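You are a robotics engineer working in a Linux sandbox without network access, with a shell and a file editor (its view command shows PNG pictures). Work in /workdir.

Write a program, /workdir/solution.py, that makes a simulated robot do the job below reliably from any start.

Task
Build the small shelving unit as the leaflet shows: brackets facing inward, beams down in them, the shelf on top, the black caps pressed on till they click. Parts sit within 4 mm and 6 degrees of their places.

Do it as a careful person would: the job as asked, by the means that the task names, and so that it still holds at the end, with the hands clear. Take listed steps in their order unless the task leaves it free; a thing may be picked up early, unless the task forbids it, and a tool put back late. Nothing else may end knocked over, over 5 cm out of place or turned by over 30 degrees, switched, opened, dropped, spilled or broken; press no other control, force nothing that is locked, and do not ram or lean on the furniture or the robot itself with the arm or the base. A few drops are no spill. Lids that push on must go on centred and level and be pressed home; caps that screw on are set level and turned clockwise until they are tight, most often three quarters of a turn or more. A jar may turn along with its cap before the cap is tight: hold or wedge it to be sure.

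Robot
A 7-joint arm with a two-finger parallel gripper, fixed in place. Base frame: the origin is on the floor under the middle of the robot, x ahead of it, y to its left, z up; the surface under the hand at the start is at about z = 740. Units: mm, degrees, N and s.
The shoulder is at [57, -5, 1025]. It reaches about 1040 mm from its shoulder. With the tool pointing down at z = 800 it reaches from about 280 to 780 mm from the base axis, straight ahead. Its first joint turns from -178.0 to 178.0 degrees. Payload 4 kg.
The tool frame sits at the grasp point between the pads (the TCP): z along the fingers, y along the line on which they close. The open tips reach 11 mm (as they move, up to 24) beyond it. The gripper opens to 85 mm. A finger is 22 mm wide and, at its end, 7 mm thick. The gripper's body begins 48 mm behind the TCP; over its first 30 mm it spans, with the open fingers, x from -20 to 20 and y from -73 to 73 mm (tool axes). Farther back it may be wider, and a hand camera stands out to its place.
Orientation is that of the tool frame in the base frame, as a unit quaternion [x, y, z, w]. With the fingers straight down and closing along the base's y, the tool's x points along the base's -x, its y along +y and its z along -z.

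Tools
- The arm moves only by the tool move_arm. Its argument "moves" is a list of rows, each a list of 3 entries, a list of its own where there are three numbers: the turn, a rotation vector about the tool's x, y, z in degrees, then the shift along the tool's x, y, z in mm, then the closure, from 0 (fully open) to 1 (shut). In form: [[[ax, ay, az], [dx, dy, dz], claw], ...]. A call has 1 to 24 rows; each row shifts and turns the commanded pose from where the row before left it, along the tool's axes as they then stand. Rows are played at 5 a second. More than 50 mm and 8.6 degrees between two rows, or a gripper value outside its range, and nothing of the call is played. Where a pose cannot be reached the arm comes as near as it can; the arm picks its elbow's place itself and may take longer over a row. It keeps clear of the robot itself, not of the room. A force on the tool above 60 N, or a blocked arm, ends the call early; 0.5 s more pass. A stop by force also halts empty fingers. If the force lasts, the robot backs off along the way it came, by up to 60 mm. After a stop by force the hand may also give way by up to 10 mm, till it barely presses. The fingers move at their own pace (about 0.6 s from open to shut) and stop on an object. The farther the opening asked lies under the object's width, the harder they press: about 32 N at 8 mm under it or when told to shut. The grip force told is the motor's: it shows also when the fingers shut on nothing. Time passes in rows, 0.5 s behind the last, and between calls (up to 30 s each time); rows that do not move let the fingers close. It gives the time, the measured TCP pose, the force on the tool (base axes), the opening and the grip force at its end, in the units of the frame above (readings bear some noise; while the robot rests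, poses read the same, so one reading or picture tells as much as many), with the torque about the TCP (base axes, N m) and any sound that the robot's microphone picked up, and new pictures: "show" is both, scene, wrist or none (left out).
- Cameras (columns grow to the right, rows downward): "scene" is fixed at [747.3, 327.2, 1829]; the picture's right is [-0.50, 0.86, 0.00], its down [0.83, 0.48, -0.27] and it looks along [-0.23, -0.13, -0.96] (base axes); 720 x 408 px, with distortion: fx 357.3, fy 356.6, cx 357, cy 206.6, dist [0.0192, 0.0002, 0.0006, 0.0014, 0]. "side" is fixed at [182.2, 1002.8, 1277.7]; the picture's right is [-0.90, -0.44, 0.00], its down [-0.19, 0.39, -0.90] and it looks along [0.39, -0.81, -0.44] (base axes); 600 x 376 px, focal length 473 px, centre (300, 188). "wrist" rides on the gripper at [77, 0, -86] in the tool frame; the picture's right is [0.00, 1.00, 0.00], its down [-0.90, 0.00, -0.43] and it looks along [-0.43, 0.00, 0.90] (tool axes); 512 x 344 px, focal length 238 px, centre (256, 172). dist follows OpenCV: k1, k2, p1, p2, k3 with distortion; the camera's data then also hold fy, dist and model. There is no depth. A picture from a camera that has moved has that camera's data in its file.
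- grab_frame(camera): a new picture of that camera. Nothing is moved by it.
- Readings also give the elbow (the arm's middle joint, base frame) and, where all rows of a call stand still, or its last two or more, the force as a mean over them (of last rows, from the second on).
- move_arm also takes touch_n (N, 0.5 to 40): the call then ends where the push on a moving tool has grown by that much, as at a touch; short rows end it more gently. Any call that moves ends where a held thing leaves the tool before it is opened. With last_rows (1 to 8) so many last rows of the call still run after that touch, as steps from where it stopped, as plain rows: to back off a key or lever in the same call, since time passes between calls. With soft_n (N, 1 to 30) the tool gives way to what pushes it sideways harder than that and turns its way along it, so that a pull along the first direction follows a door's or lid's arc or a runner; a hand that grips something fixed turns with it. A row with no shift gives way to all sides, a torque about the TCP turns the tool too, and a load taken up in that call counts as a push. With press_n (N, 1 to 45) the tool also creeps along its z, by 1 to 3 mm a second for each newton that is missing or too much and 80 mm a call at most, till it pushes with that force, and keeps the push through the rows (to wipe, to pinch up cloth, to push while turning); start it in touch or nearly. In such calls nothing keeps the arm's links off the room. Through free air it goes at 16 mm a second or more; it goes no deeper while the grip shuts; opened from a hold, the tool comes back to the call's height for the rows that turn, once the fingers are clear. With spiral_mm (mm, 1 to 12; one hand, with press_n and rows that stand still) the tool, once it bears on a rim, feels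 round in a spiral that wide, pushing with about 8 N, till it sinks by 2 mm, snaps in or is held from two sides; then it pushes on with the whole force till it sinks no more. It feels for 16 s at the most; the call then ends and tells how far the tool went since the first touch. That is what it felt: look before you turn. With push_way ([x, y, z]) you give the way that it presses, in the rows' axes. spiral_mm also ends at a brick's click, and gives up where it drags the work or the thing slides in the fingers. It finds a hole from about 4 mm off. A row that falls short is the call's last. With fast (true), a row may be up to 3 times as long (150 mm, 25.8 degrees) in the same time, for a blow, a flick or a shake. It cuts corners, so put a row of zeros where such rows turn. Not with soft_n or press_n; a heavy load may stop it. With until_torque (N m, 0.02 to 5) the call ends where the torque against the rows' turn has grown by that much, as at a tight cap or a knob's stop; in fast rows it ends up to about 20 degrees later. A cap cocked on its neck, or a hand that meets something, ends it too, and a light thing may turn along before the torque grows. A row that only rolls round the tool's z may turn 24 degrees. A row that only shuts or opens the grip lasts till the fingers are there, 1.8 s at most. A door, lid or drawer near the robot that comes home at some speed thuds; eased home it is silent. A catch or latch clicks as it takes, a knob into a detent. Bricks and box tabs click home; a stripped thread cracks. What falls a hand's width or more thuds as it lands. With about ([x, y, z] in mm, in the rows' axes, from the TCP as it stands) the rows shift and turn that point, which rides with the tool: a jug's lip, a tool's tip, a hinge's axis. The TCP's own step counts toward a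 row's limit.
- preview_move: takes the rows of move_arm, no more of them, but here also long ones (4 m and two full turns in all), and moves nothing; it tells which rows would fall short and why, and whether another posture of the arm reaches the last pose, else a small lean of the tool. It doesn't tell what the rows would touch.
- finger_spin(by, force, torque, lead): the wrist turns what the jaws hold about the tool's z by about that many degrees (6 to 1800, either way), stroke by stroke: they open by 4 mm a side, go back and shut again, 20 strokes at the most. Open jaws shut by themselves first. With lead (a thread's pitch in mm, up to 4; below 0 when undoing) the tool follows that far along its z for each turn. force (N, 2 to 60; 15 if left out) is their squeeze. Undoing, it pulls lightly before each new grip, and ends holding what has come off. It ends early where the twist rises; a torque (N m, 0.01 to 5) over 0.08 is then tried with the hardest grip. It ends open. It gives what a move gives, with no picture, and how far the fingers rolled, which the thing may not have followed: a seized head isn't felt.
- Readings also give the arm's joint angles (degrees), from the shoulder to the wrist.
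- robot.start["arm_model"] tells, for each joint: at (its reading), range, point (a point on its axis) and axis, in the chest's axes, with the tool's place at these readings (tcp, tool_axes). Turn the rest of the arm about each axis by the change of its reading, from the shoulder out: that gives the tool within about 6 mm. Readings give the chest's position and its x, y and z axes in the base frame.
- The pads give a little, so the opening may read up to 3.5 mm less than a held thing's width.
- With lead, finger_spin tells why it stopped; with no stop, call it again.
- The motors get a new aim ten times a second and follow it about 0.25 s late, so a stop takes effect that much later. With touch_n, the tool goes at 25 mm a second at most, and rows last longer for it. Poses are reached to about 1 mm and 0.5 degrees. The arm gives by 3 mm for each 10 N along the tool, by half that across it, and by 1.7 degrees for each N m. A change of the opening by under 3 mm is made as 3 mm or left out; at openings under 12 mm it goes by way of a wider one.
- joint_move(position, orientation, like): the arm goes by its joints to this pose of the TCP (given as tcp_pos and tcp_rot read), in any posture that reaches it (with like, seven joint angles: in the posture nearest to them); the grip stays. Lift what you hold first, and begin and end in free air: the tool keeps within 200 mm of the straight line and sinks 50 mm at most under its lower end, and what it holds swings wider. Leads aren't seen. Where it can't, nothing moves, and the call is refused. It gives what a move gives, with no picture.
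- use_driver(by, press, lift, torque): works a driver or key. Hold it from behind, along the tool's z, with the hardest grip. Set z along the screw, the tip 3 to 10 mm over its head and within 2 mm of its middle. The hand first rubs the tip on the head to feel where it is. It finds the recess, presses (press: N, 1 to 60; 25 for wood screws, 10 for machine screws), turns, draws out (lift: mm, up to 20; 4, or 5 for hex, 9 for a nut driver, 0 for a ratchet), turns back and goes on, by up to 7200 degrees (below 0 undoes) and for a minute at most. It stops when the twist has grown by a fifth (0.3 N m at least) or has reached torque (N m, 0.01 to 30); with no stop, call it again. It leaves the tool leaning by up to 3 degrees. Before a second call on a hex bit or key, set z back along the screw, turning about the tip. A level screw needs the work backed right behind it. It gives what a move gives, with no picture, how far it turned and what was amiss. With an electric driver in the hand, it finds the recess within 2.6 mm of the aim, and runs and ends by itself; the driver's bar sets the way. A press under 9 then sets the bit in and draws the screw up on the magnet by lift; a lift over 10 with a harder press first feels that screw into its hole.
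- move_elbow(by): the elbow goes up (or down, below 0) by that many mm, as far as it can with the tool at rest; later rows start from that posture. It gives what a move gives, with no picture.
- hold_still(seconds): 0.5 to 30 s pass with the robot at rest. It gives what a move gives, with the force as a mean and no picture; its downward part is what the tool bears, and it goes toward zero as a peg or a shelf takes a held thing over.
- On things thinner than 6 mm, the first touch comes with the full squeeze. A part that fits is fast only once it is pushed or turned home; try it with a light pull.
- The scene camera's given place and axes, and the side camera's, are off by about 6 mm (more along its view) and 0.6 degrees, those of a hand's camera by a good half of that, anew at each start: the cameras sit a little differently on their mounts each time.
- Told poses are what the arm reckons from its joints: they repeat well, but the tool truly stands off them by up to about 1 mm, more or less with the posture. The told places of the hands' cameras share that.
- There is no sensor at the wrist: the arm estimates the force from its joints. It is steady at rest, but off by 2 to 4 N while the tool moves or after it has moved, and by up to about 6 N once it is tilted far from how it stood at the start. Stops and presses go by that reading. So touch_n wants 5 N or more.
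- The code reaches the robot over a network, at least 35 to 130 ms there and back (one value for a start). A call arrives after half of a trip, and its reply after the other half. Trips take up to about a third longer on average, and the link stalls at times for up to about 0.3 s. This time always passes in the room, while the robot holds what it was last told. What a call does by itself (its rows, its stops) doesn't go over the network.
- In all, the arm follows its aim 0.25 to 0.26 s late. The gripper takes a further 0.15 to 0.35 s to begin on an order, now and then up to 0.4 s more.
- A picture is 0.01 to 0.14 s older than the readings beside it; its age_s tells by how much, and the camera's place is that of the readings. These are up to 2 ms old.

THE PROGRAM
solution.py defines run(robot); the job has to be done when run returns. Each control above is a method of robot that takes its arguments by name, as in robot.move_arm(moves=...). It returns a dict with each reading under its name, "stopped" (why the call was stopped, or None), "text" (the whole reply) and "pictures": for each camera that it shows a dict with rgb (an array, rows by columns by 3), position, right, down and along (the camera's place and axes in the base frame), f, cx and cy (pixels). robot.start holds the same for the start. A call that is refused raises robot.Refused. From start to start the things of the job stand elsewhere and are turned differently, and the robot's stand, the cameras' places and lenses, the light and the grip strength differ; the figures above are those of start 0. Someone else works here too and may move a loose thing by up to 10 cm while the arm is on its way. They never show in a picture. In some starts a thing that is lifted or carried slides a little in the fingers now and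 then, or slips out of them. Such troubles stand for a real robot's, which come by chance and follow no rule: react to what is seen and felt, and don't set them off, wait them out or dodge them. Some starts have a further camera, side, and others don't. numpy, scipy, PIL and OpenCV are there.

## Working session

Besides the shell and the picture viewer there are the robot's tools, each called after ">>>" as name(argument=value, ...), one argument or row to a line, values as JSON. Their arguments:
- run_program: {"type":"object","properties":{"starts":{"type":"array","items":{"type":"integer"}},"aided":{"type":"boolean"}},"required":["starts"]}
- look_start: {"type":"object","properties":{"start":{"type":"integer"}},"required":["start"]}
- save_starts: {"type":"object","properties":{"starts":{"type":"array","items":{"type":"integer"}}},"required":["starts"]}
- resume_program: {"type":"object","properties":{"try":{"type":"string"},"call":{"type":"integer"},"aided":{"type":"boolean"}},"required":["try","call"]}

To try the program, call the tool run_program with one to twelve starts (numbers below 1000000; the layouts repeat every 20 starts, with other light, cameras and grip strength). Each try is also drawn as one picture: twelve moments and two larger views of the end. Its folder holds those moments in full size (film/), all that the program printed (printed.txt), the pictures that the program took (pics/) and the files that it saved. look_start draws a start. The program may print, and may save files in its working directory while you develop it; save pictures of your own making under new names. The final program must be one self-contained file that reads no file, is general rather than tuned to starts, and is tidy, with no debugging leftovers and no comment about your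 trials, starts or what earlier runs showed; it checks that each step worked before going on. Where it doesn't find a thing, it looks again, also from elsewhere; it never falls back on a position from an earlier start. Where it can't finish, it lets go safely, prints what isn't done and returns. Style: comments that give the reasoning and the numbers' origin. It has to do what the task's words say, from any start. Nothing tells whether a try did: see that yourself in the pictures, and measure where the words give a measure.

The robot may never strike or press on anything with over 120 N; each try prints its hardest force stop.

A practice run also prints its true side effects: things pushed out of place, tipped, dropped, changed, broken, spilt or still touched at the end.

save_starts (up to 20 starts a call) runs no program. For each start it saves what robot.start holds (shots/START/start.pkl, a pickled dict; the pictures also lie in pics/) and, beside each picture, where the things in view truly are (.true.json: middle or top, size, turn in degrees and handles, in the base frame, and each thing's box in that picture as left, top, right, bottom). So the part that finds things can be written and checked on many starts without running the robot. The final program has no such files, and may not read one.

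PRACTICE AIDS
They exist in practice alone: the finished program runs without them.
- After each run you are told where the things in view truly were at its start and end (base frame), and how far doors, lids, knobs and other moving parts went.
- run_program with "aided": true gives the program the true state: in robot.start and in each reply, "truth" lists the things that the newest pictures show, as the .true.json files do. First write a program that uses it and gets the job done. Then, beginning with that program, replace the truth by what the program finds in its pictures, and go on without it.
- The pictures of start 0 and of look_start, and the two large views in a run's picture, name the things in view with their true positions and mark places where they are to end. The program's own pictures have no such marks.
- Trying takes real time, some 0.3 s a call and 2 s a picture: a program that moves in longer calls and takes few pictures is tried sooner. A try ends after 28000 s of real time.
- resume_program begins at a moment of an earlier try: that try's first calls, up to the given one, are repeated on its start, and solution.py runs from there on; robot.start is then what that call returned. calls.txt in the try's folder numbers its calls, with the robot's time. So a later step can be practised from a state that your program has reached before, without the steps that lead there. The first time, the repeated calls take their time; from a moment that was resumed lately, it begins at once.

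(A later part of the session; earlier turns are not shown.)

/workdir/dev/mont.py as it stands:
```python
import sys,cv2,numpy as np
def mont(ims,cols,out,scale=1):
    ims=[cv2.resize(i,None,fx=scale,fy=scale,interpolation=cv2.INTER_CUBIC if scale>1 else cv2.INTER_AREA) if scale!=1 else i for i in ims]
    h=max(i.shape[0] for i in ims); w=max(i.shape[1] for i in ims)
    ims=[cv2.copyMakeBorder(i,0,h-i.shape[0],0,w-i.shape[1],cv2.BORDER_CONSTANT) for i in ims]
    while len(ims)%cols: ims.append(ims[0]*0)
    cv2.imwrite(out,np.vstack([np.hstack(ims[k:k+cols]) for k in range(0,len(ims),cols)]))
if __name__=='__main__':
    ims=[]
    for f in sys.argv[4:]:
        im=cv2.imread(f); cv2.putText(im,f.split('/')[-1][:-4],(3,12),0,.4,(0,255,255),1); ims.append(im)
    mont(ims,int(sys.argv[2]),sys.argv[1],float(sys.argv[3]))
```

```bash
cd /workdir; cat src/70_lookout* src/80_work*
```

```text
# ---------------------------------------------------------------- keeping track of things

HIGH = TABLE_HEIGHT + 245  # the hand passes 55 mm over the tallest thing there can be, a capped post
LOW = TABLE_HEIGHT + 65  # ... and over whatever lies flat


def outline(thing):
    return apply(thing.pose, thing.shape.corners[:8])


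def worst_gap(shape, first, second):
    """How far a shape's corners lie apart between two poses, at the most."""
    return np.linalg.norm(apply(first, shape.corners[:8]) - apply(second, shape.corners[:8]), axis=1).max()


def hollowness(cap, side, view, others):
    """How clearly a view shows the rim of a hollow in the cap's face toward `side` z; None if it shows too little."""
    middle = apply(cap.pose, side * CAP_HEIGHT / 2 * Z)
    slant = unit(view.eye[:3, 3] - middle) @ cap.pose[:3, 2] * side
    grid = np.stack(np.broadcast_arrays(np.arange(-11., 11.1, .5)[:, None], np.arange(-11., 11.1, .5),
                                        side * CAP_HEIGHT / 2), -1)
    points = apply(cap.pose, grid.reshape(-1, 3))
    pixels = view.pixels(points)
    shown = view.camera.free(view.sight, pixels) & ~others.hide(view.eye[:3, 3], points)
    if slant < .45 or shown.mean() < .9:
        return None
    patch = np.log(sample(view.smooth.mean(2), pixels.reshape(45, 45, 2)) + 10)
    walls = [np.rot90(patch, n)[:, 8:-8].mean(1) for n in range(4)]
    return np.mean([wall[:4].max() - wall[5:10].min() for wall in walls])


class Lookout:
    """Keeps the bench's record of things true, by looking."""

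    # The board's thirds, and what lies around them: (x, y) of their middles.
    NEAR = [(0, -300), (0, 0), (0, 300)]
    FAR = [(220, -330), (220, -50), (-120, -460), (-120, 0), (-120, 420)]

    def __init__(self, robot, pilot):
        self.robot, self.pilot, self.bench = robot, pilot, pilot.bench
        self.overviews = collections.defaultdict(list)  # by zone

    def locate_base(self):
        """Finds the base from the board's rough place, and calibrates the camera on it."""
        pilot, bench = self.pilot, self.bench
        for yaw in (0, 60, -60, 120, -120):
            view = pilot.look(outline(bench.base), 330, without=[bench.base], floor=HIGH, yaws=[yaw])
            # The scene camera tells the place to some 20 mm; a fit finds home from about 10.
            base, share = max((fit(bench.base.at(shifted(bench.base.pose, (x, y, 0))), [view], None,
                                   trust([20, 20, 3, .3, .3, 5]), (9, 6, 4, 3))
                               for x, y in itertools.product(range(-30, 31, 15), repeat=2)), key=lambda entry: entry[1])
            if share > .58:
                break
            bench.lay_out(find_board([self.robot.grab_frame(camera=name)['pictures'][name]
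                                      for name in ('scene', 'wrist')])[0])
        else:
            raise Trouble('the base was not found')
        bench.lay_out(base.pose)
        views = [view]
        for yaws in ((-90, -120), (90, 120), (-30, -60), (30, 60)):
            views.append(pilot.look(outline(bench.base), 330, views, [bench.base], HIGH, yaws))
        bench.lay_out(calibrate(bench.base, views, bench.solids(bench.base))[0].pose)
        balance_colours(bench.base, views)
        self.overviews[0, 0] = views[:]
        # From far, a shift of the camera looks much like a turn; near views tell the two apart.
        middle = apply(bench.base.pose, 85 * Z)
        for yaw in (120, 40, -40, -120):
            pilot.go(pose(middle, tool_axes(heading(middle) + yaw)))
            views.append(pilot.picture())
        bench.lay_out(calibrate(bench.base, views, bench.solids(bench.base))[0].pose)

    def missing(self, name):
        known = [thing for thing in self.bench.things() if thing.name == name]
        return sum(place[0] == name for place in PLACES) - len(known)

    def survey(self, zones, views=()):
        """Looks for the parts whose whereabouts are not known, each time from new viewpoints."""
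        views = list(views)
        for zone in zones:
            points = apply(self.bench.board.pose, [(zone[0] + x, zone[1] + y, 20)
                                                   for x in (-180, -60, 60, 180) for y in (-150, 0, 150)])
            earlier = self.overviews[zone]
            for _ in range(3):
                earlier.append(self.pilot.look(points, 380, earlier[-4:], floor=HIGH))
            views += earlier[-3:]
        for name in ('post', 'shelf', 'long beam', 'short beam', 'cap'):  # large ones first, as they hide the others
            if self.missing(name):
                find_parts(name, self.missing(name), views, self.bench)

    def inspect(self, part):
        """Takes a close look at a part from two sides and updates its pose.  Returns the views."""
        views = []
        for _ in range(2):
            distance = {'cap': 150, 'short beam': 170}.get(part.name, 200)
            views.append(self.pilot.look(outline(part), distance, views, [part], LOW))
        longest = part.pose[:3, np.argmax(np.diff(part.shape.boxes[0], axis=0))]
        found, score = best_fit(part, [part.pose] + guesses(part.name, part.pose[:3, 3], longest), views,
                                self.bench.solids(part))
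        if score < .3:
            self.bench.forget(part)
            raise Trouble(f'the {part.name} is not where it was')
        part.pose = found.pose
        if part.name == 'cap':
            self._tell_sides(part, views)
        return views

    def _tell_sides(self, cap, views):
        """A cap's outline is the same either way up, so its faces have to tell where it is open."""
        others = self.bench.solids(cap)
        for _ in range(3):
            seen = [(side, hollowness(cap, side, view, others)) for view in views for side in (1, -1)]
            votes = [side * np.clip(value - .1, -.1, .1) for side, value in seen if value is not None]
            if votes:
                if sum(votes) > 0:
                    cap.pose = cap.pose @ turned(180 * X)
                return
            face = cap.pose[:3, 2] * (1 if len(views) % 2 else -1)
            views.append(self.pilot.look(outline(cap), 150, (), [cap], LOW, facing=unit(face + .3 * Z)))
        raise Trouble("the cap's faces cannot be seen")

    def confirm(self, part, views):
        """Refines a part's pose with a last, near view; trouble if that does not show it there any more."""
        others = self.bench.solids(part)
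        found = fit(part, views, others, trust([3, 3, 3, 4, 4, 4]), FINE, resting=True)[0]
        borne_out, shown = Edges(views[-1], found, 2, others).support()
        if shown > 15 and borne_out < .2 * shown:
            raise Trouble(f'the {part.name} has moved')
        flat, tilt = levelled(found.pose)
        part.pose = landed(part, flat, others) if tilt < 3 and levelled(part.pose)[1] < .5 else found.pose

    def see_held(self, view):
        """Updates how the part sits in the hand.  The pads leave it free to slide and turn between them only."""
        held = self.pilot.held

        def tried(slide, sigmas):
            start = Thing(held.name, held.shape, view.tool @ twist(slide) @ held.pose)  # tints fail in the hand's shade
            found, share = fit(start, [view], None, trust(sigmas, inverse(held.pose)), FINE)
            return found, share - np.linalg.norm(slide) / 400

        # One view tells little about depth, so a slide is believed only where it fits clearly better.
        found, share = tried(np.zeros(6), [.6, .3, .6, .4, 2, .4])
        slides = itertools.product((-6, 0, 6), [0], (-5, 0, 5, 10), [0], (-24, -12, -5, 0, 5, 12, 24), [0])
        for slide in slides if share < .6 else [np.zeros(6)]:
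            other, other_share = tried(np.array(slide, float), [3 if held.name != 'cap' else 1, .4, 4, .6, 6, .6])
            if other_share - .05 > share:
                found, share = other, other_share - .05
        if share < .2:
            raise Trouble(f'the {held.name} does not show in the hand')
        held.pose = inverse(view.tool) @ found.pose

    def seat(self, place, view):
        """A place's true pose, from what the view shows of the base or of the posts that are to carry the part."""
        bench, held = self.bench, self.pilot.held

        def refit(thing, prior):
            others = Solids(bench.things(thing) + ([held.at(view.tool @ held.pose)] if held else []))
            return fit(thing, [view], others, prior, FINE)[0].pose

        if place[0] == 'post':
            foot = PLACES[place][:3, 3] * [1, 1, 0]
            socket = refit(Thing('socket', SOCKET, bench.base.pose @ pose(foot)), trust([1, 1, .4, .1, .1, .3]))
            return socket @ pose(-foot) @ PLACES[place]
        nominal = bench.base.pose @ PLACES[place]
        reach = PARTS[place[0]].shape.boxes[0, 1, :2] + POST_WIDTH
        planned, seen = [], []
        for n in range(4):
            point = apply(inverse(nominal) @ bench.base.pose @ PLACES['post', n], 0 * Z)
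            if (abs(point[:2]) < reach).all():  # a post has play in its socket, and sways about its foot
                post = refit(bench.built['post', n], trust([1, 1, .5, .6, .6, 2], pose(-POST_LENGTH / 2 * Z)))
                planned.append(point[0] + 1j * point[1])
                seen.append(apply(inverse(nominal) @ post, -point[2] * Z)[:2] @ [1, 1j])
        planned, seen = np.array(planned), np.array(seen)
        turn = np.angle(((seen - seen.mean()) * planned.conj()).sum(), deg=True) if len(seen) > 1 else 0
        return nominal @ turned(turn * Z, (seen.mean().real, seen.mean().imag, 0))

    def in_place(self, place, at):
        """Whether a part at this pose sits in its place, to three quarters of the 4 mm and 6 degrees allowed."""
        nominal = self.bench.base.pose @ PLACES[place]
        gaps = [apart(nominal @ symmetry, at) for symmetry in SYMMETRIES[place[0]]]
        return any(distance < 3 and angle < 4.5 for distance, angle in gaps)

    def check(self, place, views):
        """Makes sure that a part sits in its place.  If the views leave doubt, it is inspected."""
        part = self.bench.built[place]
        others = self.bench.solids(part)
        found, share = fit(part, views, others, trust([2, 2, 2, 2, 2, 2]), (6, 4, 2.5, 2))
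        if share > .3 and self.in_place(place, found.pose):
            return
        self.inspect(part)
        if not self.in_place(place, part.pose):
            self.bench.loose.append(self.bench.built.pop(place))
            raise Trouble(f'the {part.name} is not in its place')

    def audit(self):
        """Checks all that is built, in views from around the unit."""
        points = apply(self.bench.base.pose, [(x * (SOCKET_X + 12), y * (SOCKET_Y + 12), z)
                                              for x, y in CORNERS for z in (115, 175)])
        views = []
        for side in (X, Y, -X, -Y):
            views.append(self.pilot.look(points, 260, views, self.bench.built.values(), HIGH, facing=unit(side + .6 * Z)))
        for place in list(self.bench.built):
            self.check(place, views)


# ---------------------------------------------------------------- the work

TOUCH = 7.  # N; the force reading is off by up to 4 N while the tool moves


def way_in(name):
    """The poses, relative to its place, through which a part is let down from over its entry.
    Beams and shelf have half a mm of play between the posts, and the shelf's lips one around the beams.
    So one end goes in first with 2.5 mm to spare and is then moved over, to make room for the other."""
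    def one_end_first(axis, half, rim, depth, away):
        tilt = math.degrees((depth + 4) / (2 * half)) * np.cross(Z, axis)
        return [turned(tilt * share, axis * aside * away + height * Z) for share, aside, height in (
            (1, 2.5, rim + depth / 2 + 6), (1, 2.5, rim + 2 - depth / 2), (1, -1.5, rim + 2 - depth / 2),
            (0, -1.5, rim - depth), (0, 0, rim - depth))]

    if name == 'shelf':
        return one_end_first(Y, 100, ENTRIES[name] - 2, 7, -1) + one_end_first(X, 70, 5, 3.5, 1)
    if 'beam' in name:
        return one_end_first(X, PARTS[name].shape.boxes[0, 1, 0], ENTRIES[name], 5, -1)
    return []


class Builder:
    """Moves the parts, one at a time."""

    def __init__(self, robot):
        self.bench = Bench(find_board([robot.start['pictures']['scene']])[0])
        self.pilot = Pilot(robot, self.bench)
        self.arm, self.lookout = self.pilot.arm, Lookout(robot, self.pilot)
        self.planner = Planner(self.bench, self.pilot.kinematics)
        self.origin = None  # where the held part was taken from
        self.setbacks = collections.Counter()  # by part

    def _corrected(self, view):
        """The tool stands some tenths of a mm off its aim.  Gives the aim that brings it to a pose near this view's."""
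        shift, turn = self.arm.aim[:3, 3] - view.tool[:3, 3], view.tool[:3, :3].T @ self.arm.aim[:3, :3]
        return lambda tool: shifted(tool, shift) @ pose(axes=turn)

    def take(self, part, move, views):
        pilot, arm = self.pilot, self.arm
        tool = part.pose @ move.grip
        arm.set_opening(move.opening)
        pilot.go(tool @ pose(-APPROACH * Z), then=[tool, shifted(tool, LIFT * Z)])
        views = views + [pilot.picture()]
        self.lookout.confirm(part, views)
        tool = part.pose @ move.grip
        goal = self._corrected(views[-1])(tool)
        arm.move(goal @ pose(-(APPROACH - 10) * Z))
        arm.move(goal, step=5, touch=TOUCH + 1)
        reached = apart(tool, arm.pose)[0] < 3
        if reached:
            arm.fingers(0)
        if not reached or abs(arm.width - move.width) > 3.5:
            self.planner.failed.append(tool)
            arm.fingers(move.opening)
            arm.move(goal @ pose(-APPROACH * Z))
            raise Trouble(f'the fingers did not get hold of the {part.name}')
        self.bench.forget(part)
        part.pose, pilot.held, self.origin = inverse(arm.pose) @ part.pose, part, part.pose
        part.pose = pose(-part.pose[1, 3] * Y * (part.name != 'shelf')) @ part.pose
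        if arm.move(shifted(arm.aim, LIFT * Z), step=10, touch=25):
            raise Trouble(f'the {part.name} is stuck')
        self.lookout.see_held(pilot.picture())

    def _line_up(self, move, height, offset):
        """Brings the held part over its target by eye.  Gives the target, and the aim for any pose of the part."""
        held, target = self.pilot.held, move.target
        for _ in range(4):
            view = self.pilot.picture()
            self.lookout.see_held(view)
            if move.place:
                nominal = self.bench.base.pose @ PLACES[move.place]
                target = self.lookout.seat(move.place, view) @ pose(offset) @ inverse(nominal) @ move.target
            if not self.planner.still_free(target, held, move.width):
                raise Trouble(f'the {held.name} has slid too far in the fingers')
            corrected, hover = self._corrected(view), shifted(target, height * Z)
            if worst_gap(held.shape, view.tool @ held.pose, hover) < 1.2:
                break
            self.arm.move(corrected(hover @ inverse(held.pose)))
        return target, lambda at, grip=inverse(held.pose): corrected(at @ grip)

    def _let_go(self, opening):
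        arm = self.arm
        arm.move(shifted(arm.aim, max(arm.pose[2, 3] - arm.aim[2, 3], 0) * Z), pressing=True)
        arm.fingers(opening)
        self.pilot.held = None
        arm.move(arm.aim @ pose(-APPROACH * Z), step=20)

    def _hover(self, move, height):
        tool = move.target @ inverse(self.pilot.held.pose)
        self.pilot.go(shifted(tool, height * Z), then=[tool, tool @ pose(-APPROACH * Z)])

    def set_down(self, move):
        part = self.pilot.held
        self._hover(move, HOVER)
        target, aim = self._line_up(move, HOVER, 0 * X)
        self.arm.move(aim(shifted(target, 8 * Z)), aim(shifted(target, -1.5 * Z)), step=3, touch=TOUCH)
        part.pose = self.arm.pose @ part.pose
        self.bench.loose.append(part)
        self._let_go(move.release)

    def fit_in(self, move):
        pilot, arm, part = self.pilot, self.arm, self.pilot.held
        height = ENTRIES[part.name] + HOVER
        nominal = self.bench.base.pose @ PLACES[move.place]
        symmetry = inverse(nominal) @ move.target
        self._hover(move, height)
        for offset in (0 * X, 0 * X, Y, -Y, X, -X):
            target, aim = self._line_up(move, height, offset)
            steps = [pose((ENTRIES[part.name] + 12) * Z)] + way_in(part.name)
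            # The arm cuts corners, so it stays at each of them for a row.
            path = [aim(target @ inverse(symmetry) @ step @ symmetry) for step in steps for _ in range(2)]
            arm.move(*path, aim(shifted(target, -6 * Z)), step=4, touch=TOUCH)
            if part.name == 'cap' and abs(self._height_over(target)) < 5.5:
                self._press_home(26)
            view = pilot.picture()
            self.lookout.see_held(view)
            rises = apply(view.tool @ part.pose, part.shape.corners[:8]) - apply(target, part.shape.corners[:8])
            if abs(rises[:, 2]).max() < 3.2:
                break
            arm.move(shifted(arm.aim, (height - self._height_over(target)) * Z), step=8, touch=20)
        else:
            raise Trouble(f'the {part.name} does not go in')
        part.pose = target
        self.bench.built[move.place] = part
        self._let_go(move.release)
        self.lookout.check(move.place, [pilot.picture()])

    def _height_over(self, target):
        return (self.arm.pose @ self.pilot.held.pose)[2, 3] - target[2, 3]

    def _press_home(self, most):
        """Pushes down by about 4 N a step till there is a click, or the force is that high.  Tells if it clicked."""
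        arm, clicks = self.arm, self.arm.clicks
        for _ in range(12):
            if arm.clicks > clicks or arm.force[2] > most:
                break
            arm.move(shifted(arm.aim, -2.5 * Z), pressing=True)
        arm.move(shifted(arm.aim, (arm.pose[2, 3] - arm.aim[2, 3]) * Z), pressing=True)
        return arm.clicks > clicks

    def handle(self, part, afresh=False):
        """Puts a part in, by way of as many stops as it needs.  With `afresh`, it is only moved to a free spot."""
        for _ in range(5):
            views = self.lookout.inspect(part)
            move = self.planner.plan(part, afresh)
            self.take(part, move, views)
            if move.place:
                return self.fit_in(move)
            self.set_down(move)
            if afresh:
                return None
        raise Trouble(f'the {part.name} does not come to lie as it should')

    def free_hand(self):
        """Puts down whatever is still held, and rises clear of the work."""
        arm, pilot = self.arm, self.pilot
        if pilot.held and arm.width > 4:
            self.set_down(self.planner.parking(pilot.held, arm.width, self.origin))
        pilot.held = None
        pilot.go(pilot.kinematics.within_reach(shifted(arm.aim, max(HIGH + 40 - arm.aim[2, 3], 0) * Z)))

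    def open_places(self):
        return [place for place in PLACES if place not in self.bench.built]

    def step(self):
        """Does the next thing in the leaflet's order."""
        bench, lookout, name = self.bench, self.lookout, self.open_places()[0][0]
        for zones in (lookout.NEAR, lookout.NEAR + lookout.FAR):
            if lookout.missing(name):
                lookout.survey(zones)
        shut_in = [part for part in bench.loose if not bench.built and not self.setbacks[part] and self.planner.shut_in(part)]
        parts = shut_in or [part for part in bench.loose if part.name == name]
        if not parts:
            raise Trouble(f'no {name} was found')
        part = min(parts, key=lambda part: (self.setbacks[part], apart(part.pose, bench.base.pose)[0]))
        self.setbacks[part] += 1
        self.handle(part, afresh=bool(shut_in))

    def build(self):
        self.lookout.locate_base()
        self.lookout.survey(self.lookout.NEAR[::2], self.lookout.overviews[0, 0])
        troubles, shaken = 0, False
        while troubles < 15:
            try:
                if shaken:
                    self.free_hand()
                    if self.bench.built:
                        self.lookout.audit()
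                    shaken = False
                if not self.open_places():
                    self.lookout.audit()
                    return
                self.step()
            except Trouble as trouble:
                print(f'Trying anew: {trouble}.')
                troubles, shaken = troubles + 1, True


def run(robot):
    builder = Builder(robot)
    for stage in (builder.build, builder.free_hand):
        try:
            stage()
        except Trouble as trouble:
            print(f'Stopped: {trouble}.')
    left = collections.Counter(name for name, _ in builder.open_places())
    print('Not done: ' + ', '.join(f'{count} x {name}' for name, count in left.items()) if left else 'The unit is built.')
```

```bash
cd /workdir; cat dev/rec.py dev/lib.py dev/build.py dev/s6.py; tail -50 runs/012_start20/log.txt | cut -c1-220
```

```text
# ---- dev recorder
import pickle,time,traceback,sys as _sys
_run=run
def run(robot):
    np.set_printoptions(precision=1,suppress=True,linewidth=200)
    out=open('log.txt','w'); views=[]; events=[]; state={'b':None,'truth':{}, 'calls':0}
    def L(*a): print('%6.1f #%d v%d'%(state['b'].arm.reading['t'] if state['b'] else 0,state['calls'],len(views)),*a,file=out); out.flush()
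    def rel(T):
        b=state['b'].bench; T=inverse(b.base.pose)@T
        return '%s x%s z%s'%(T[:3,3].round(1),np.array2string(T[:3,0],precision=2),np.array2string(T[:3,2],precision=2))
    def wrap(cls,name,post):
        f=getattr(cls,name)
        def g(*a,**k):
            try: r=f(*a,**k)
            except Trouble as e:
                L('  !',name,e); raise
            post(r,*a,**k); return r
        setattr(cls,name,g)
    def pre(cls,name,fn):
        f=getattr(cls,name)
        def g(*a,**k):
            fn(*a,**k); return f(*a,**k)
        setattr(cls,name,g)
    class R:
        def __getattr__(s,n):
            f=getattr(robot,n)
            if n in('start','Refused'): return f
            def g(**k):
                r=f(**k); state['calls']+=1
                if n=='grab_frame' and k['camera']=='wrist':
                    p=dict(r['pictures']['wrist']); p['rgb']=cv2.imencode('.png',p['rgb'])[1]
                    b=state['b']; h=b.pilot.held
                    views.append(dict(picture=p,width=b.arm.width,truth=r.get('truth'),held=h and (h.name,h.pose.copy()),base=b.bench.base.pose,board=b.bench.board.pose,
                        loose=[(t.name,t.pose.copy()) for t in b.bench.loose],built={k:t.pose.copy() for k,t in b.bench.built.items()},caller=[fr.name for fr in traceback.extract_stack()[-9:-1] if fr.name!='g']))
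                elif n!='grab_frame':
                    if r['stopped'] or r.get('heard'): L('    robot:',(r['stopped'] or '').split(';')[0][:70],r.get('heard'),'F',r['wrist_force'],'w',r['gripper_width'])
                return r
            return g
    def truth_of(name,T):
        tr=views[-1]['truth'] if views else None
        tr=[t for t in tr or [] if t['name'].endswith(name) and t['name']!='shelving base']
        if not tr: return ''
        sh=PARTS[name].shape.corners; c=apply(T,(sh.min(0)+sh.max(0))/2)
        t=min(tr,key=lambda t:np.linalg.norm(c-t['centre'])); return '| err %s tilt %s yaw %s'%((c-t['centre']).round(1),t['tilt'],t['yaw'])
    last={}
    _bf=best_fit
    def bf(*a):
        r=_bf(*a); last['score']=r[1]; return r
    globals()['best_fit']=bf
    _fit=fit
    def ft(*a,**k):
        r=_fit(*a,**k); last.setdefault('fits',[]).append(r[1]); return r
    globals()['fit']=ft
    _ho=hollowness
    def ho(cap,side,view,others):
        r=_ho(cap,side,view,others)
        if r is not None: L('    hollow side %d (up %.1f): %.3f'%(side,side*cap.pose[2,2],r))
        return r
    globals()['hollowness']=ho
    def fits(): return np.array2string(np.array(last.pop('fits',[0])[-4:]),precision=2)
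    def clear(*a,**k): last.pop('fits',None)
    pre(Builder,'build',lambda s: state.update(b=s))
    wrap(Lookout,'locate_base',lambda r,s: L('base',s.bench.base.pose[:3,3],round(heading(s.bench.base.pose[:3,0]),2),'cam',np.array2string(difference(np.eye(4),s.pilot.camera.error),precision=2)))
    wrap(Lookout,'survey',lambda r,s,*a: L('survey',[(t.name[:5],*apply(inverse(s.bench.base.pose),t.pose[:3,3]).round().astype(int).tolist()) for t in s.bench.loose],'missing',{n:s.missing(n) for n in PARTS if s.missing(n)}))
    pre(Builder,'handle',lambda s,p,afresh=False: L('==',p.name,'afresh' if afresh else ''))
    wrap(Lookout,'inspect',lambda r,s,p: L('  inspect',p.name,'%.2f'%last['score'],rel(p.pose),truth_of(p.name,p.pose)))
    wrap(Planner,'plan',lambda m,s,p,*a: L('  plan',m.place,'lean %d>%d c%.1f open+%d/%d'%(lean(-(p.pose@m.grip)[:3,2]),lean(-(m.target@m.grip)[:3,2]),m.cost,m.opening-m.width,m.release-m.width),'grip',m.grip[:3,3],'' if m.place else rel(m.target)))
    def conf(s,p,v): last['before']=p.pose; clear()
    pre(Lookout,'confirm',conf)
    wrap(Lookout,'confirm',lambda r,s,p,v: L('  confirm',difference(last['before'],p.pose),'last view',np.round(Edges(v[-1],p,2,s.bench.solids(p)).support(),0),truth_of(p.name,p.pose)))
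    def sh(s,v): last['before']=s.pilot.held.pose; clear()
    pre(Lookout,'see_held',sh)
    def shp(r,s,v):
        h=s.pilot.held; n=len(last['fits']); D=h.pose@inverse(last['before'])
        L('  held %.2f%s moved'%(max(last['fits']),'*' if n>1 else ''),np.r_[D[:3,3],spin_vector(D[:3,:3])],'w %.1f F'%s.pilot.arm.width,s.pilot.arm.force,truth_of(h.name,v.tool@h.pose))
    wrap(Lookout,'see_held',shp)
    pre(Lookout,'seat',clear)
    def seatp(r,s,place,v):
        h=s.pilot.held; 
        L('  seat',fits(),difference(s.bench.base.pose@PLACES[place],r)[[0,1,2,5]],'part',apply(inverse(r),(v.tool@h.pose)[:3,3]) if h else '')
    wrap(Lookout,'seat',seatp)
    wrap(Builder,'_height_over',lambda r,s,t: L('    height %.1f'%r,'F',s.arm.force))
    wrap(Builder,'_press_home',lambda r,s,m: L('    pressed',r,'F',s.arm.force))
    pre(Builder,'_let_go',lambda s,o: L('  let go'))
    pre(Lookout,'check',clear)
    wrap(Lookout,'check',lambda r,s,place,v: L('  check',place,fits(),truth_of(place[0],s.bench.built[place].pose)))
    pre(Lookout,'audit',lambda s: L('audit'))
    pre(Builder,'free_hand',lambda s: L('free hand'))
    if '_dev_setup' in globals(): _dev_setup(L,state,wrap,pre)
    try: _run(R())
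    except Exception:
        L(traceback.format_exc()); print(traceback.format_exc()[-600:])
    finally:
        L('end cpu %.0f'%time.process_time())
        s={k:v for k,v in robot.start.items()}
        pickle.dump(dict(start=s,views=views),open('data.pkl','wb'))
import glob,pickle,json,time,sys,os
_src=''.join(open(f).read() for f in sorted(glob.glob('/workdir/src/*.py')))
open('/tmp/_all.py','w').write(_src)
exec(compile(_src,'/tmp/_all.py','exec'))
sys.path.insert(0,'/workdir/dev')
from mont import mont
np.set_printoptions(precision=2,suppress=True,linewidth=160)
P=lambda r: pose(r['tcp_pos'],Rotation.from_quat(r['tcp_rot']).as_matrix())
def load(f):
    D=pickle.load(open(f,'rb')); s=D['start']
    cam=Camera(s['pictures']['wrist'],P(s))
    V=[View(cam,e['picture'],e['last']['gripper_width']) for e in D['log']]
    for v,e in zip(V,D['log']): v.tag=e.get('tag'); v.truth=e.get('truth')
    st=int(f.split('start')[-1].split('/')[0])
    truth=json.load(open(f'/workdir/shots/{st%20}/pics/000_scene.true.json'))['things']
    c=[x for x in truth if x['name']=='shelving post'][0]['centre']
    B=np.array([413+50*round((c[0]-101-413)/50),10+50*round((c[1]+195-10)/50),749.])
    return st,s,cam,V,truth,B
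def draw(v,things,others=None,scale=1,colour=(0,255,0),gain=1.0):
    im=np.clip(v.rgb[...,::-1]*gain,0,255).astype('u1'); im=cv2.resize(im,None,fx=scale,fy=scale,interpolation=cv2.INTER_CUBIC)
    for t in things:
        e=Edges(v,t,2,others); px=(v.camera.project(e.local)+.5)*scale-.5
        for p,st,o in zip(px,e.strength,e.offset):
            x,y=np.round(p).astype(int)
            if 0<=x<im.shape[1] and 0<=y<im.shape[0]: im[y,x]=colour if st>.3 and abs(o)<1.5 else (255,0,255)
    return im
DATA=sorted(glob.glob('/workdir/runs/009_*/data.pkl'))
def prepared(f):
    st,s,cam,V,truth,B=load(f)
    base=Thing('base',BASE,pose(B),'steel')
    b,_=max([fit(base.at(shifted(base.pose,[x,y,0])),V[:1],None,trust([20,20,3,.3,.3,5]),(9,6,4,3)) for x in (-8,0,8) for y in (-8,0,8)],key=lambda e:e[1])
    b,_=calibrate(b,V[:5],None)
    for v in V: v.sight=cam.open_sight(v.width)
    bench=Bench(b.pose); bench.base=b; bench.loose=[]
    balance_colours(b,V[:5])
    return st,s,cam,V,truth,bench
SH={'shelving post':POST,'long beam':LONG_BEAM,'short beam':SHORT_BEAM,'steel shelf':SHELF,'post cap':CAP}
def rough(truth):
    out=[]
    for t in truth:
        if t['name'] in SH:
            c=np.array(t['centre'],float); yaw=t['yaw']
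            if t['name']=='shelving post': c+=[-5.5,5.5,0]
            if t['name']=='steel shelf': c[2]-=13; yaw+=90
            T=turned(yaw*Z,c)
            if 'beam' in t['name'] and t['tilt']>60: T=T@turned(90*X)
            out.append(Thing(t['name'],SH[t['name']],T)); out[-1].tilt=t['tilt']
    return out
def ids(v,things):
    S=Solids(things); eye=v.eye; rays=v.camera.rays[::2,::2]@eye[:3,:3].T
    depth=np.full(rays.shape[:2],np.inf); who=np.full(rays.shape[:2],-1)
    for n in range(len(S.owners)):
        d=S.entry(n,eye[:3,3],rays); m=d<depth; depth[m]=d[m]; who[m]=things.index(S.owners[n])
    who[~v.sight[::2,::2]]=-1
    return who
def crop(v,things,others,c,half=(45,35),scale=4,gain=1.):
    px=v.pixels(np.array(c,float)); im=draw(v,things,others,scale,gain=gain)
    x,y=np.clip(((px-half)*scale).astype(int),0,[(512-2*half[0])*scale,(344-2*half[1])*scale]); return im[y:y+2*half[1]*scale,x:x+2*half[0]*scale]
class Rec:
    """a recorded run"""
    def __init__(s,name):
        s.dir=glob.glob(f'/workdir/runs/{name}*')[0]; D=pickle.load(open(s.dir+'/data.pkl','rb')); s.start=D['start']; s.E=D['views']
        s.cam=Camera(s.start['pictures']['wrist'],P(s.start)); s._v={}
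        cal=[n for n,e in enumerate(s.E) if 'locate_base' in e['caller']]; V=[s.view(n) for n in cal[-9:]]
        b=Thing('base',BASE,s.E[cal[-1]]['base'],'steel'); bench=Bench(b.pose)
        b,_=calibrate(b,V[:5],bench.solids(bench.base)); balance_colours(b,V[:5]); b,s.share=calibrate(b,V,bench.solids(bench.base)); s.base=b
    def view(s,n):
        if n not in s._v:
            p=dict(s.E[n]['picture']); p['rgb']=cv2.imdecode(p['rgb'],1); s._v[n]=View(s.cam,p,s.E[n]['width'])
        return s._v[n]
    def bench(s,n):
        e=s.E[n]; b=Bench(e['board']); b.base=b.base.at(e['base']); b.loose=[PARTS[k].at(p) for k,p in e['loose']]; b.built={k:PARTS[k[0]].at(p) for k,p in e['built'].items()}
        return b
    def held(s,n):
        h=s.E[n]['held']; return h and PARTS[h[0]].at(s.view(n).tool@h[1])
#!/usr/bin/env python3
"""build.py [extra dev files...] -> /workdir/solution.py"""
import sys,glob
text=''.join(open(f).read() for f in sorted(glob.glob('/workdir/src/*.py')))
for f in sys.argv[1:]: text+='\n'+open(f).read()
open('/workdir/solution.py','w').write(text.rstrip('\n')+'\n')
compile(text,'solution.py','exec')
print(len(text.split('\n')),'lines')
from lib import *
for name in sys.argv[1:]:
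    R=Rec(name); prev=None
    for n,e in enumerate(R.E):
        if not e['held']: prev=None; continue
        v=R.view(n); h=R.held(n); sh=h.shape.corners; c=apply(h.pose,(sh.min(0)+sh.max(0))/2)
        tr=[t for t in e['truth'] if t['name'].endswith(h.name)]
        if not tr: continue
        t=min(tr,key=lambda t:np.linalg.norm(c-t['centre'])); p=apply(inverse(v.tool),np.array(t['centre']))
        if prev is None: prev=p; est=apply(inverse(v.tool),c); print('\n',n,h.name,'first',(p-est).round(1),end=' '); continue
        d=p-prev
        if np.linalg.norm(d)>1.5: print(f'| v{n} {e["caller"][-3][:6]} d',d.round(1),'tilt',t['tilt'],'lean %.0f'%lean(-v.tool[:3,2]),end=' '); prev=p
1587.6 #910 v240   check ('post', 0) [0.64] | err [-1.5  0.   0.3] tilt 0 yaw -180.0
1587.6 #910 v240   check ('post', 1) [0.7] | err [-0.3  1.1  0.3] tilt 0 yaw -90.0
1587.6 #910 v240   check ('post', 2) [0.6] | err [-0.  -0.1  0.3] tilt 0 yaw 90.0
1587.6 #910 v240   check ('post', 3) [0.73] | err [-1.4 -0.2  0.3] tilt 0 yaw 0.0
1593.3 #916 v242   ! inspect the long beam is not where it was
1593.3 #916 v242   ! check the long beam is not where it was
1593.3 #916 v242 free hand
1594.6 #917 v242 audit
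1621.2 #931 v246   check ('post', 0) [0.67] | err [-1.5  0.   0.3] tilt 0 yaw -180.0
1621.2 #931 v246   check ('post', 1) [0.71] | err [-0.3  1.1  0.3] tilt 0 yaw -90.0
1621.2 #931 v246   check ('post', 2) [0.62] | err [-0.  -0.1  0.3] tilt 0 yaw 90.0
1621.2 #931 v246   check ('post', 3) [0.72] | err [-1.4 -0.2  0.3] tilt 0 yaw 0.0
1621.2 #931 v246   check ('short beam', 0) [0.6] | err [-1.3  0.3  0.3] tilt 0 yaw -180.0
1621.2 #931 v246   check ('short beam', 1) [0.68] | err [-0.9  0.4  0.3] tilt 0 yaw 0.0
1621.2 #931 v246   check ('shelf', 0) [0.78] | err [-0.8 -0.6  0.3] tilt 0 yaw -90.0
1655.9 #958 v255 survey [('cap', 36, 433, -1), ('cap', -64, 287, 8), ('cap', -122, 253, 8), ('cap', -115, 360, 12)] missing {'long beam': 2}
1788.4 #1030 v279 survey [('cap', 36, 433, -1), ('cap', -64, 287, 8), ('cap', -122, 253, 8), ('cap', -115, 360, 12), ('long ', -33, -4, 82), ('long ', -38, 30, 88)] missing {}
1788.4 #1030 v279 == long beam 
1822.1 #1039 v281   ! inspect the long beam is not where it was
1822.1 #1039 v281 free hand
1823.4 #1040 v281 audit
1851.3 #1054 v285   check ('post', 0) [0.67] | err [-1.5  0.   0.3] tilt 0 yaw -180.0
1851.3 #1054 v285   check ('post', 1) [0.7] | err [-0.3  1.1  0.3] tilt 0 yaw -90.0
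1851.3 #1054 v285   check ('post', 2) [0.62] | err [-0.  -0.1  0.3] tilt 0 yaw 90.0
1851.3 #1054 v285   check ('post', 3) [0.69] | err [-1.4 -0.2  0.3] tilt 0 yaw 0.0
1851.3 #1054 v285   check ('short beam', 0) [0.58] | err [-1.3  0.3  0.3] tilt 0 yaw -180.0
1851.3 #1054 v285   check ('short beam', 1) [0.68] | err [-0.9  0.4  0.3] tilt 0 yaw 0.0
1851.3 #1054 v285   check ('shelf', 0) [0.78] | err [-0.8 -0.6  0.3] tilt 0 yaw -90.0
1908.9 #1083 v294 survey [('cap', 36, 433, -1), ('cap', -64, 287, 8), ('cap', -122, 253, 8), ('cap', -115, 360, 12), ('long ', -38, 30, 88)] missing {'long beam': 1}
2068.6 #1155 v318 survey [('cap', 36, 433, -1), ('cap', -64, 287, 8), ('cap', -122, 253, 8), ('cap', -115, 360, 12), ('long ', -38, 30, 88)] missing {'long beam': 1}
2068.6 #1155 v318 == long beam 
2086.7 #1161 v320   ! inspect the long beam is not where it was
2086.7 #1161 v320 free hand
2088.1 #1162 v320 audit
2113.3 #1176 v324   check ('post', 0) [0.63] | err [-1.5  0.   0.3] tilt 0 yaw -180.0
2113.3 #1176 v324   check ('post', 1) [0.69] | err [-0.3  1.1  0.3] tilt 0 yaw -90.0
2113.3 #1176 v324   check ('post', 2) [0.61] | err [-0.  -0.1  0.3] tilt 0 yaw 90.0
2113.3 #1176 v324   check ('post', 3) [0.7] | err [-1.4 -0.2  0.3] tilt 0 yaw 0.0
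2113.3 #1176 v324   check ('short beam', 0) [0.61] | err [-1.3  0.3  0.3] tilt 0 yaw -180.0
2113.3 #1176 v324   check ('short beam', 1) [0.72] | err [-0.9  0.4  0.3] tilt 0 yaw 0.0
2113.3 #1176 v324   check ('shelf', 0) [0.76] | err [-0.8 -0.6  0.3] tilt 0 yaw -90.0
2118.1 #1179 v325   ! survey no viewpoint
2118.1 #1179 v325 free hand
2118.1 #1179 v325 free hand
2118.1 #1179 v325 free hand
2118.1 #1179 v325 free hand
2118.1 #1179 v325 free hand
2118.1 #1179 v325 free hand
2118.1 #1179 v325 free hand
2118.1 #1179 v325 end cpu 131
```

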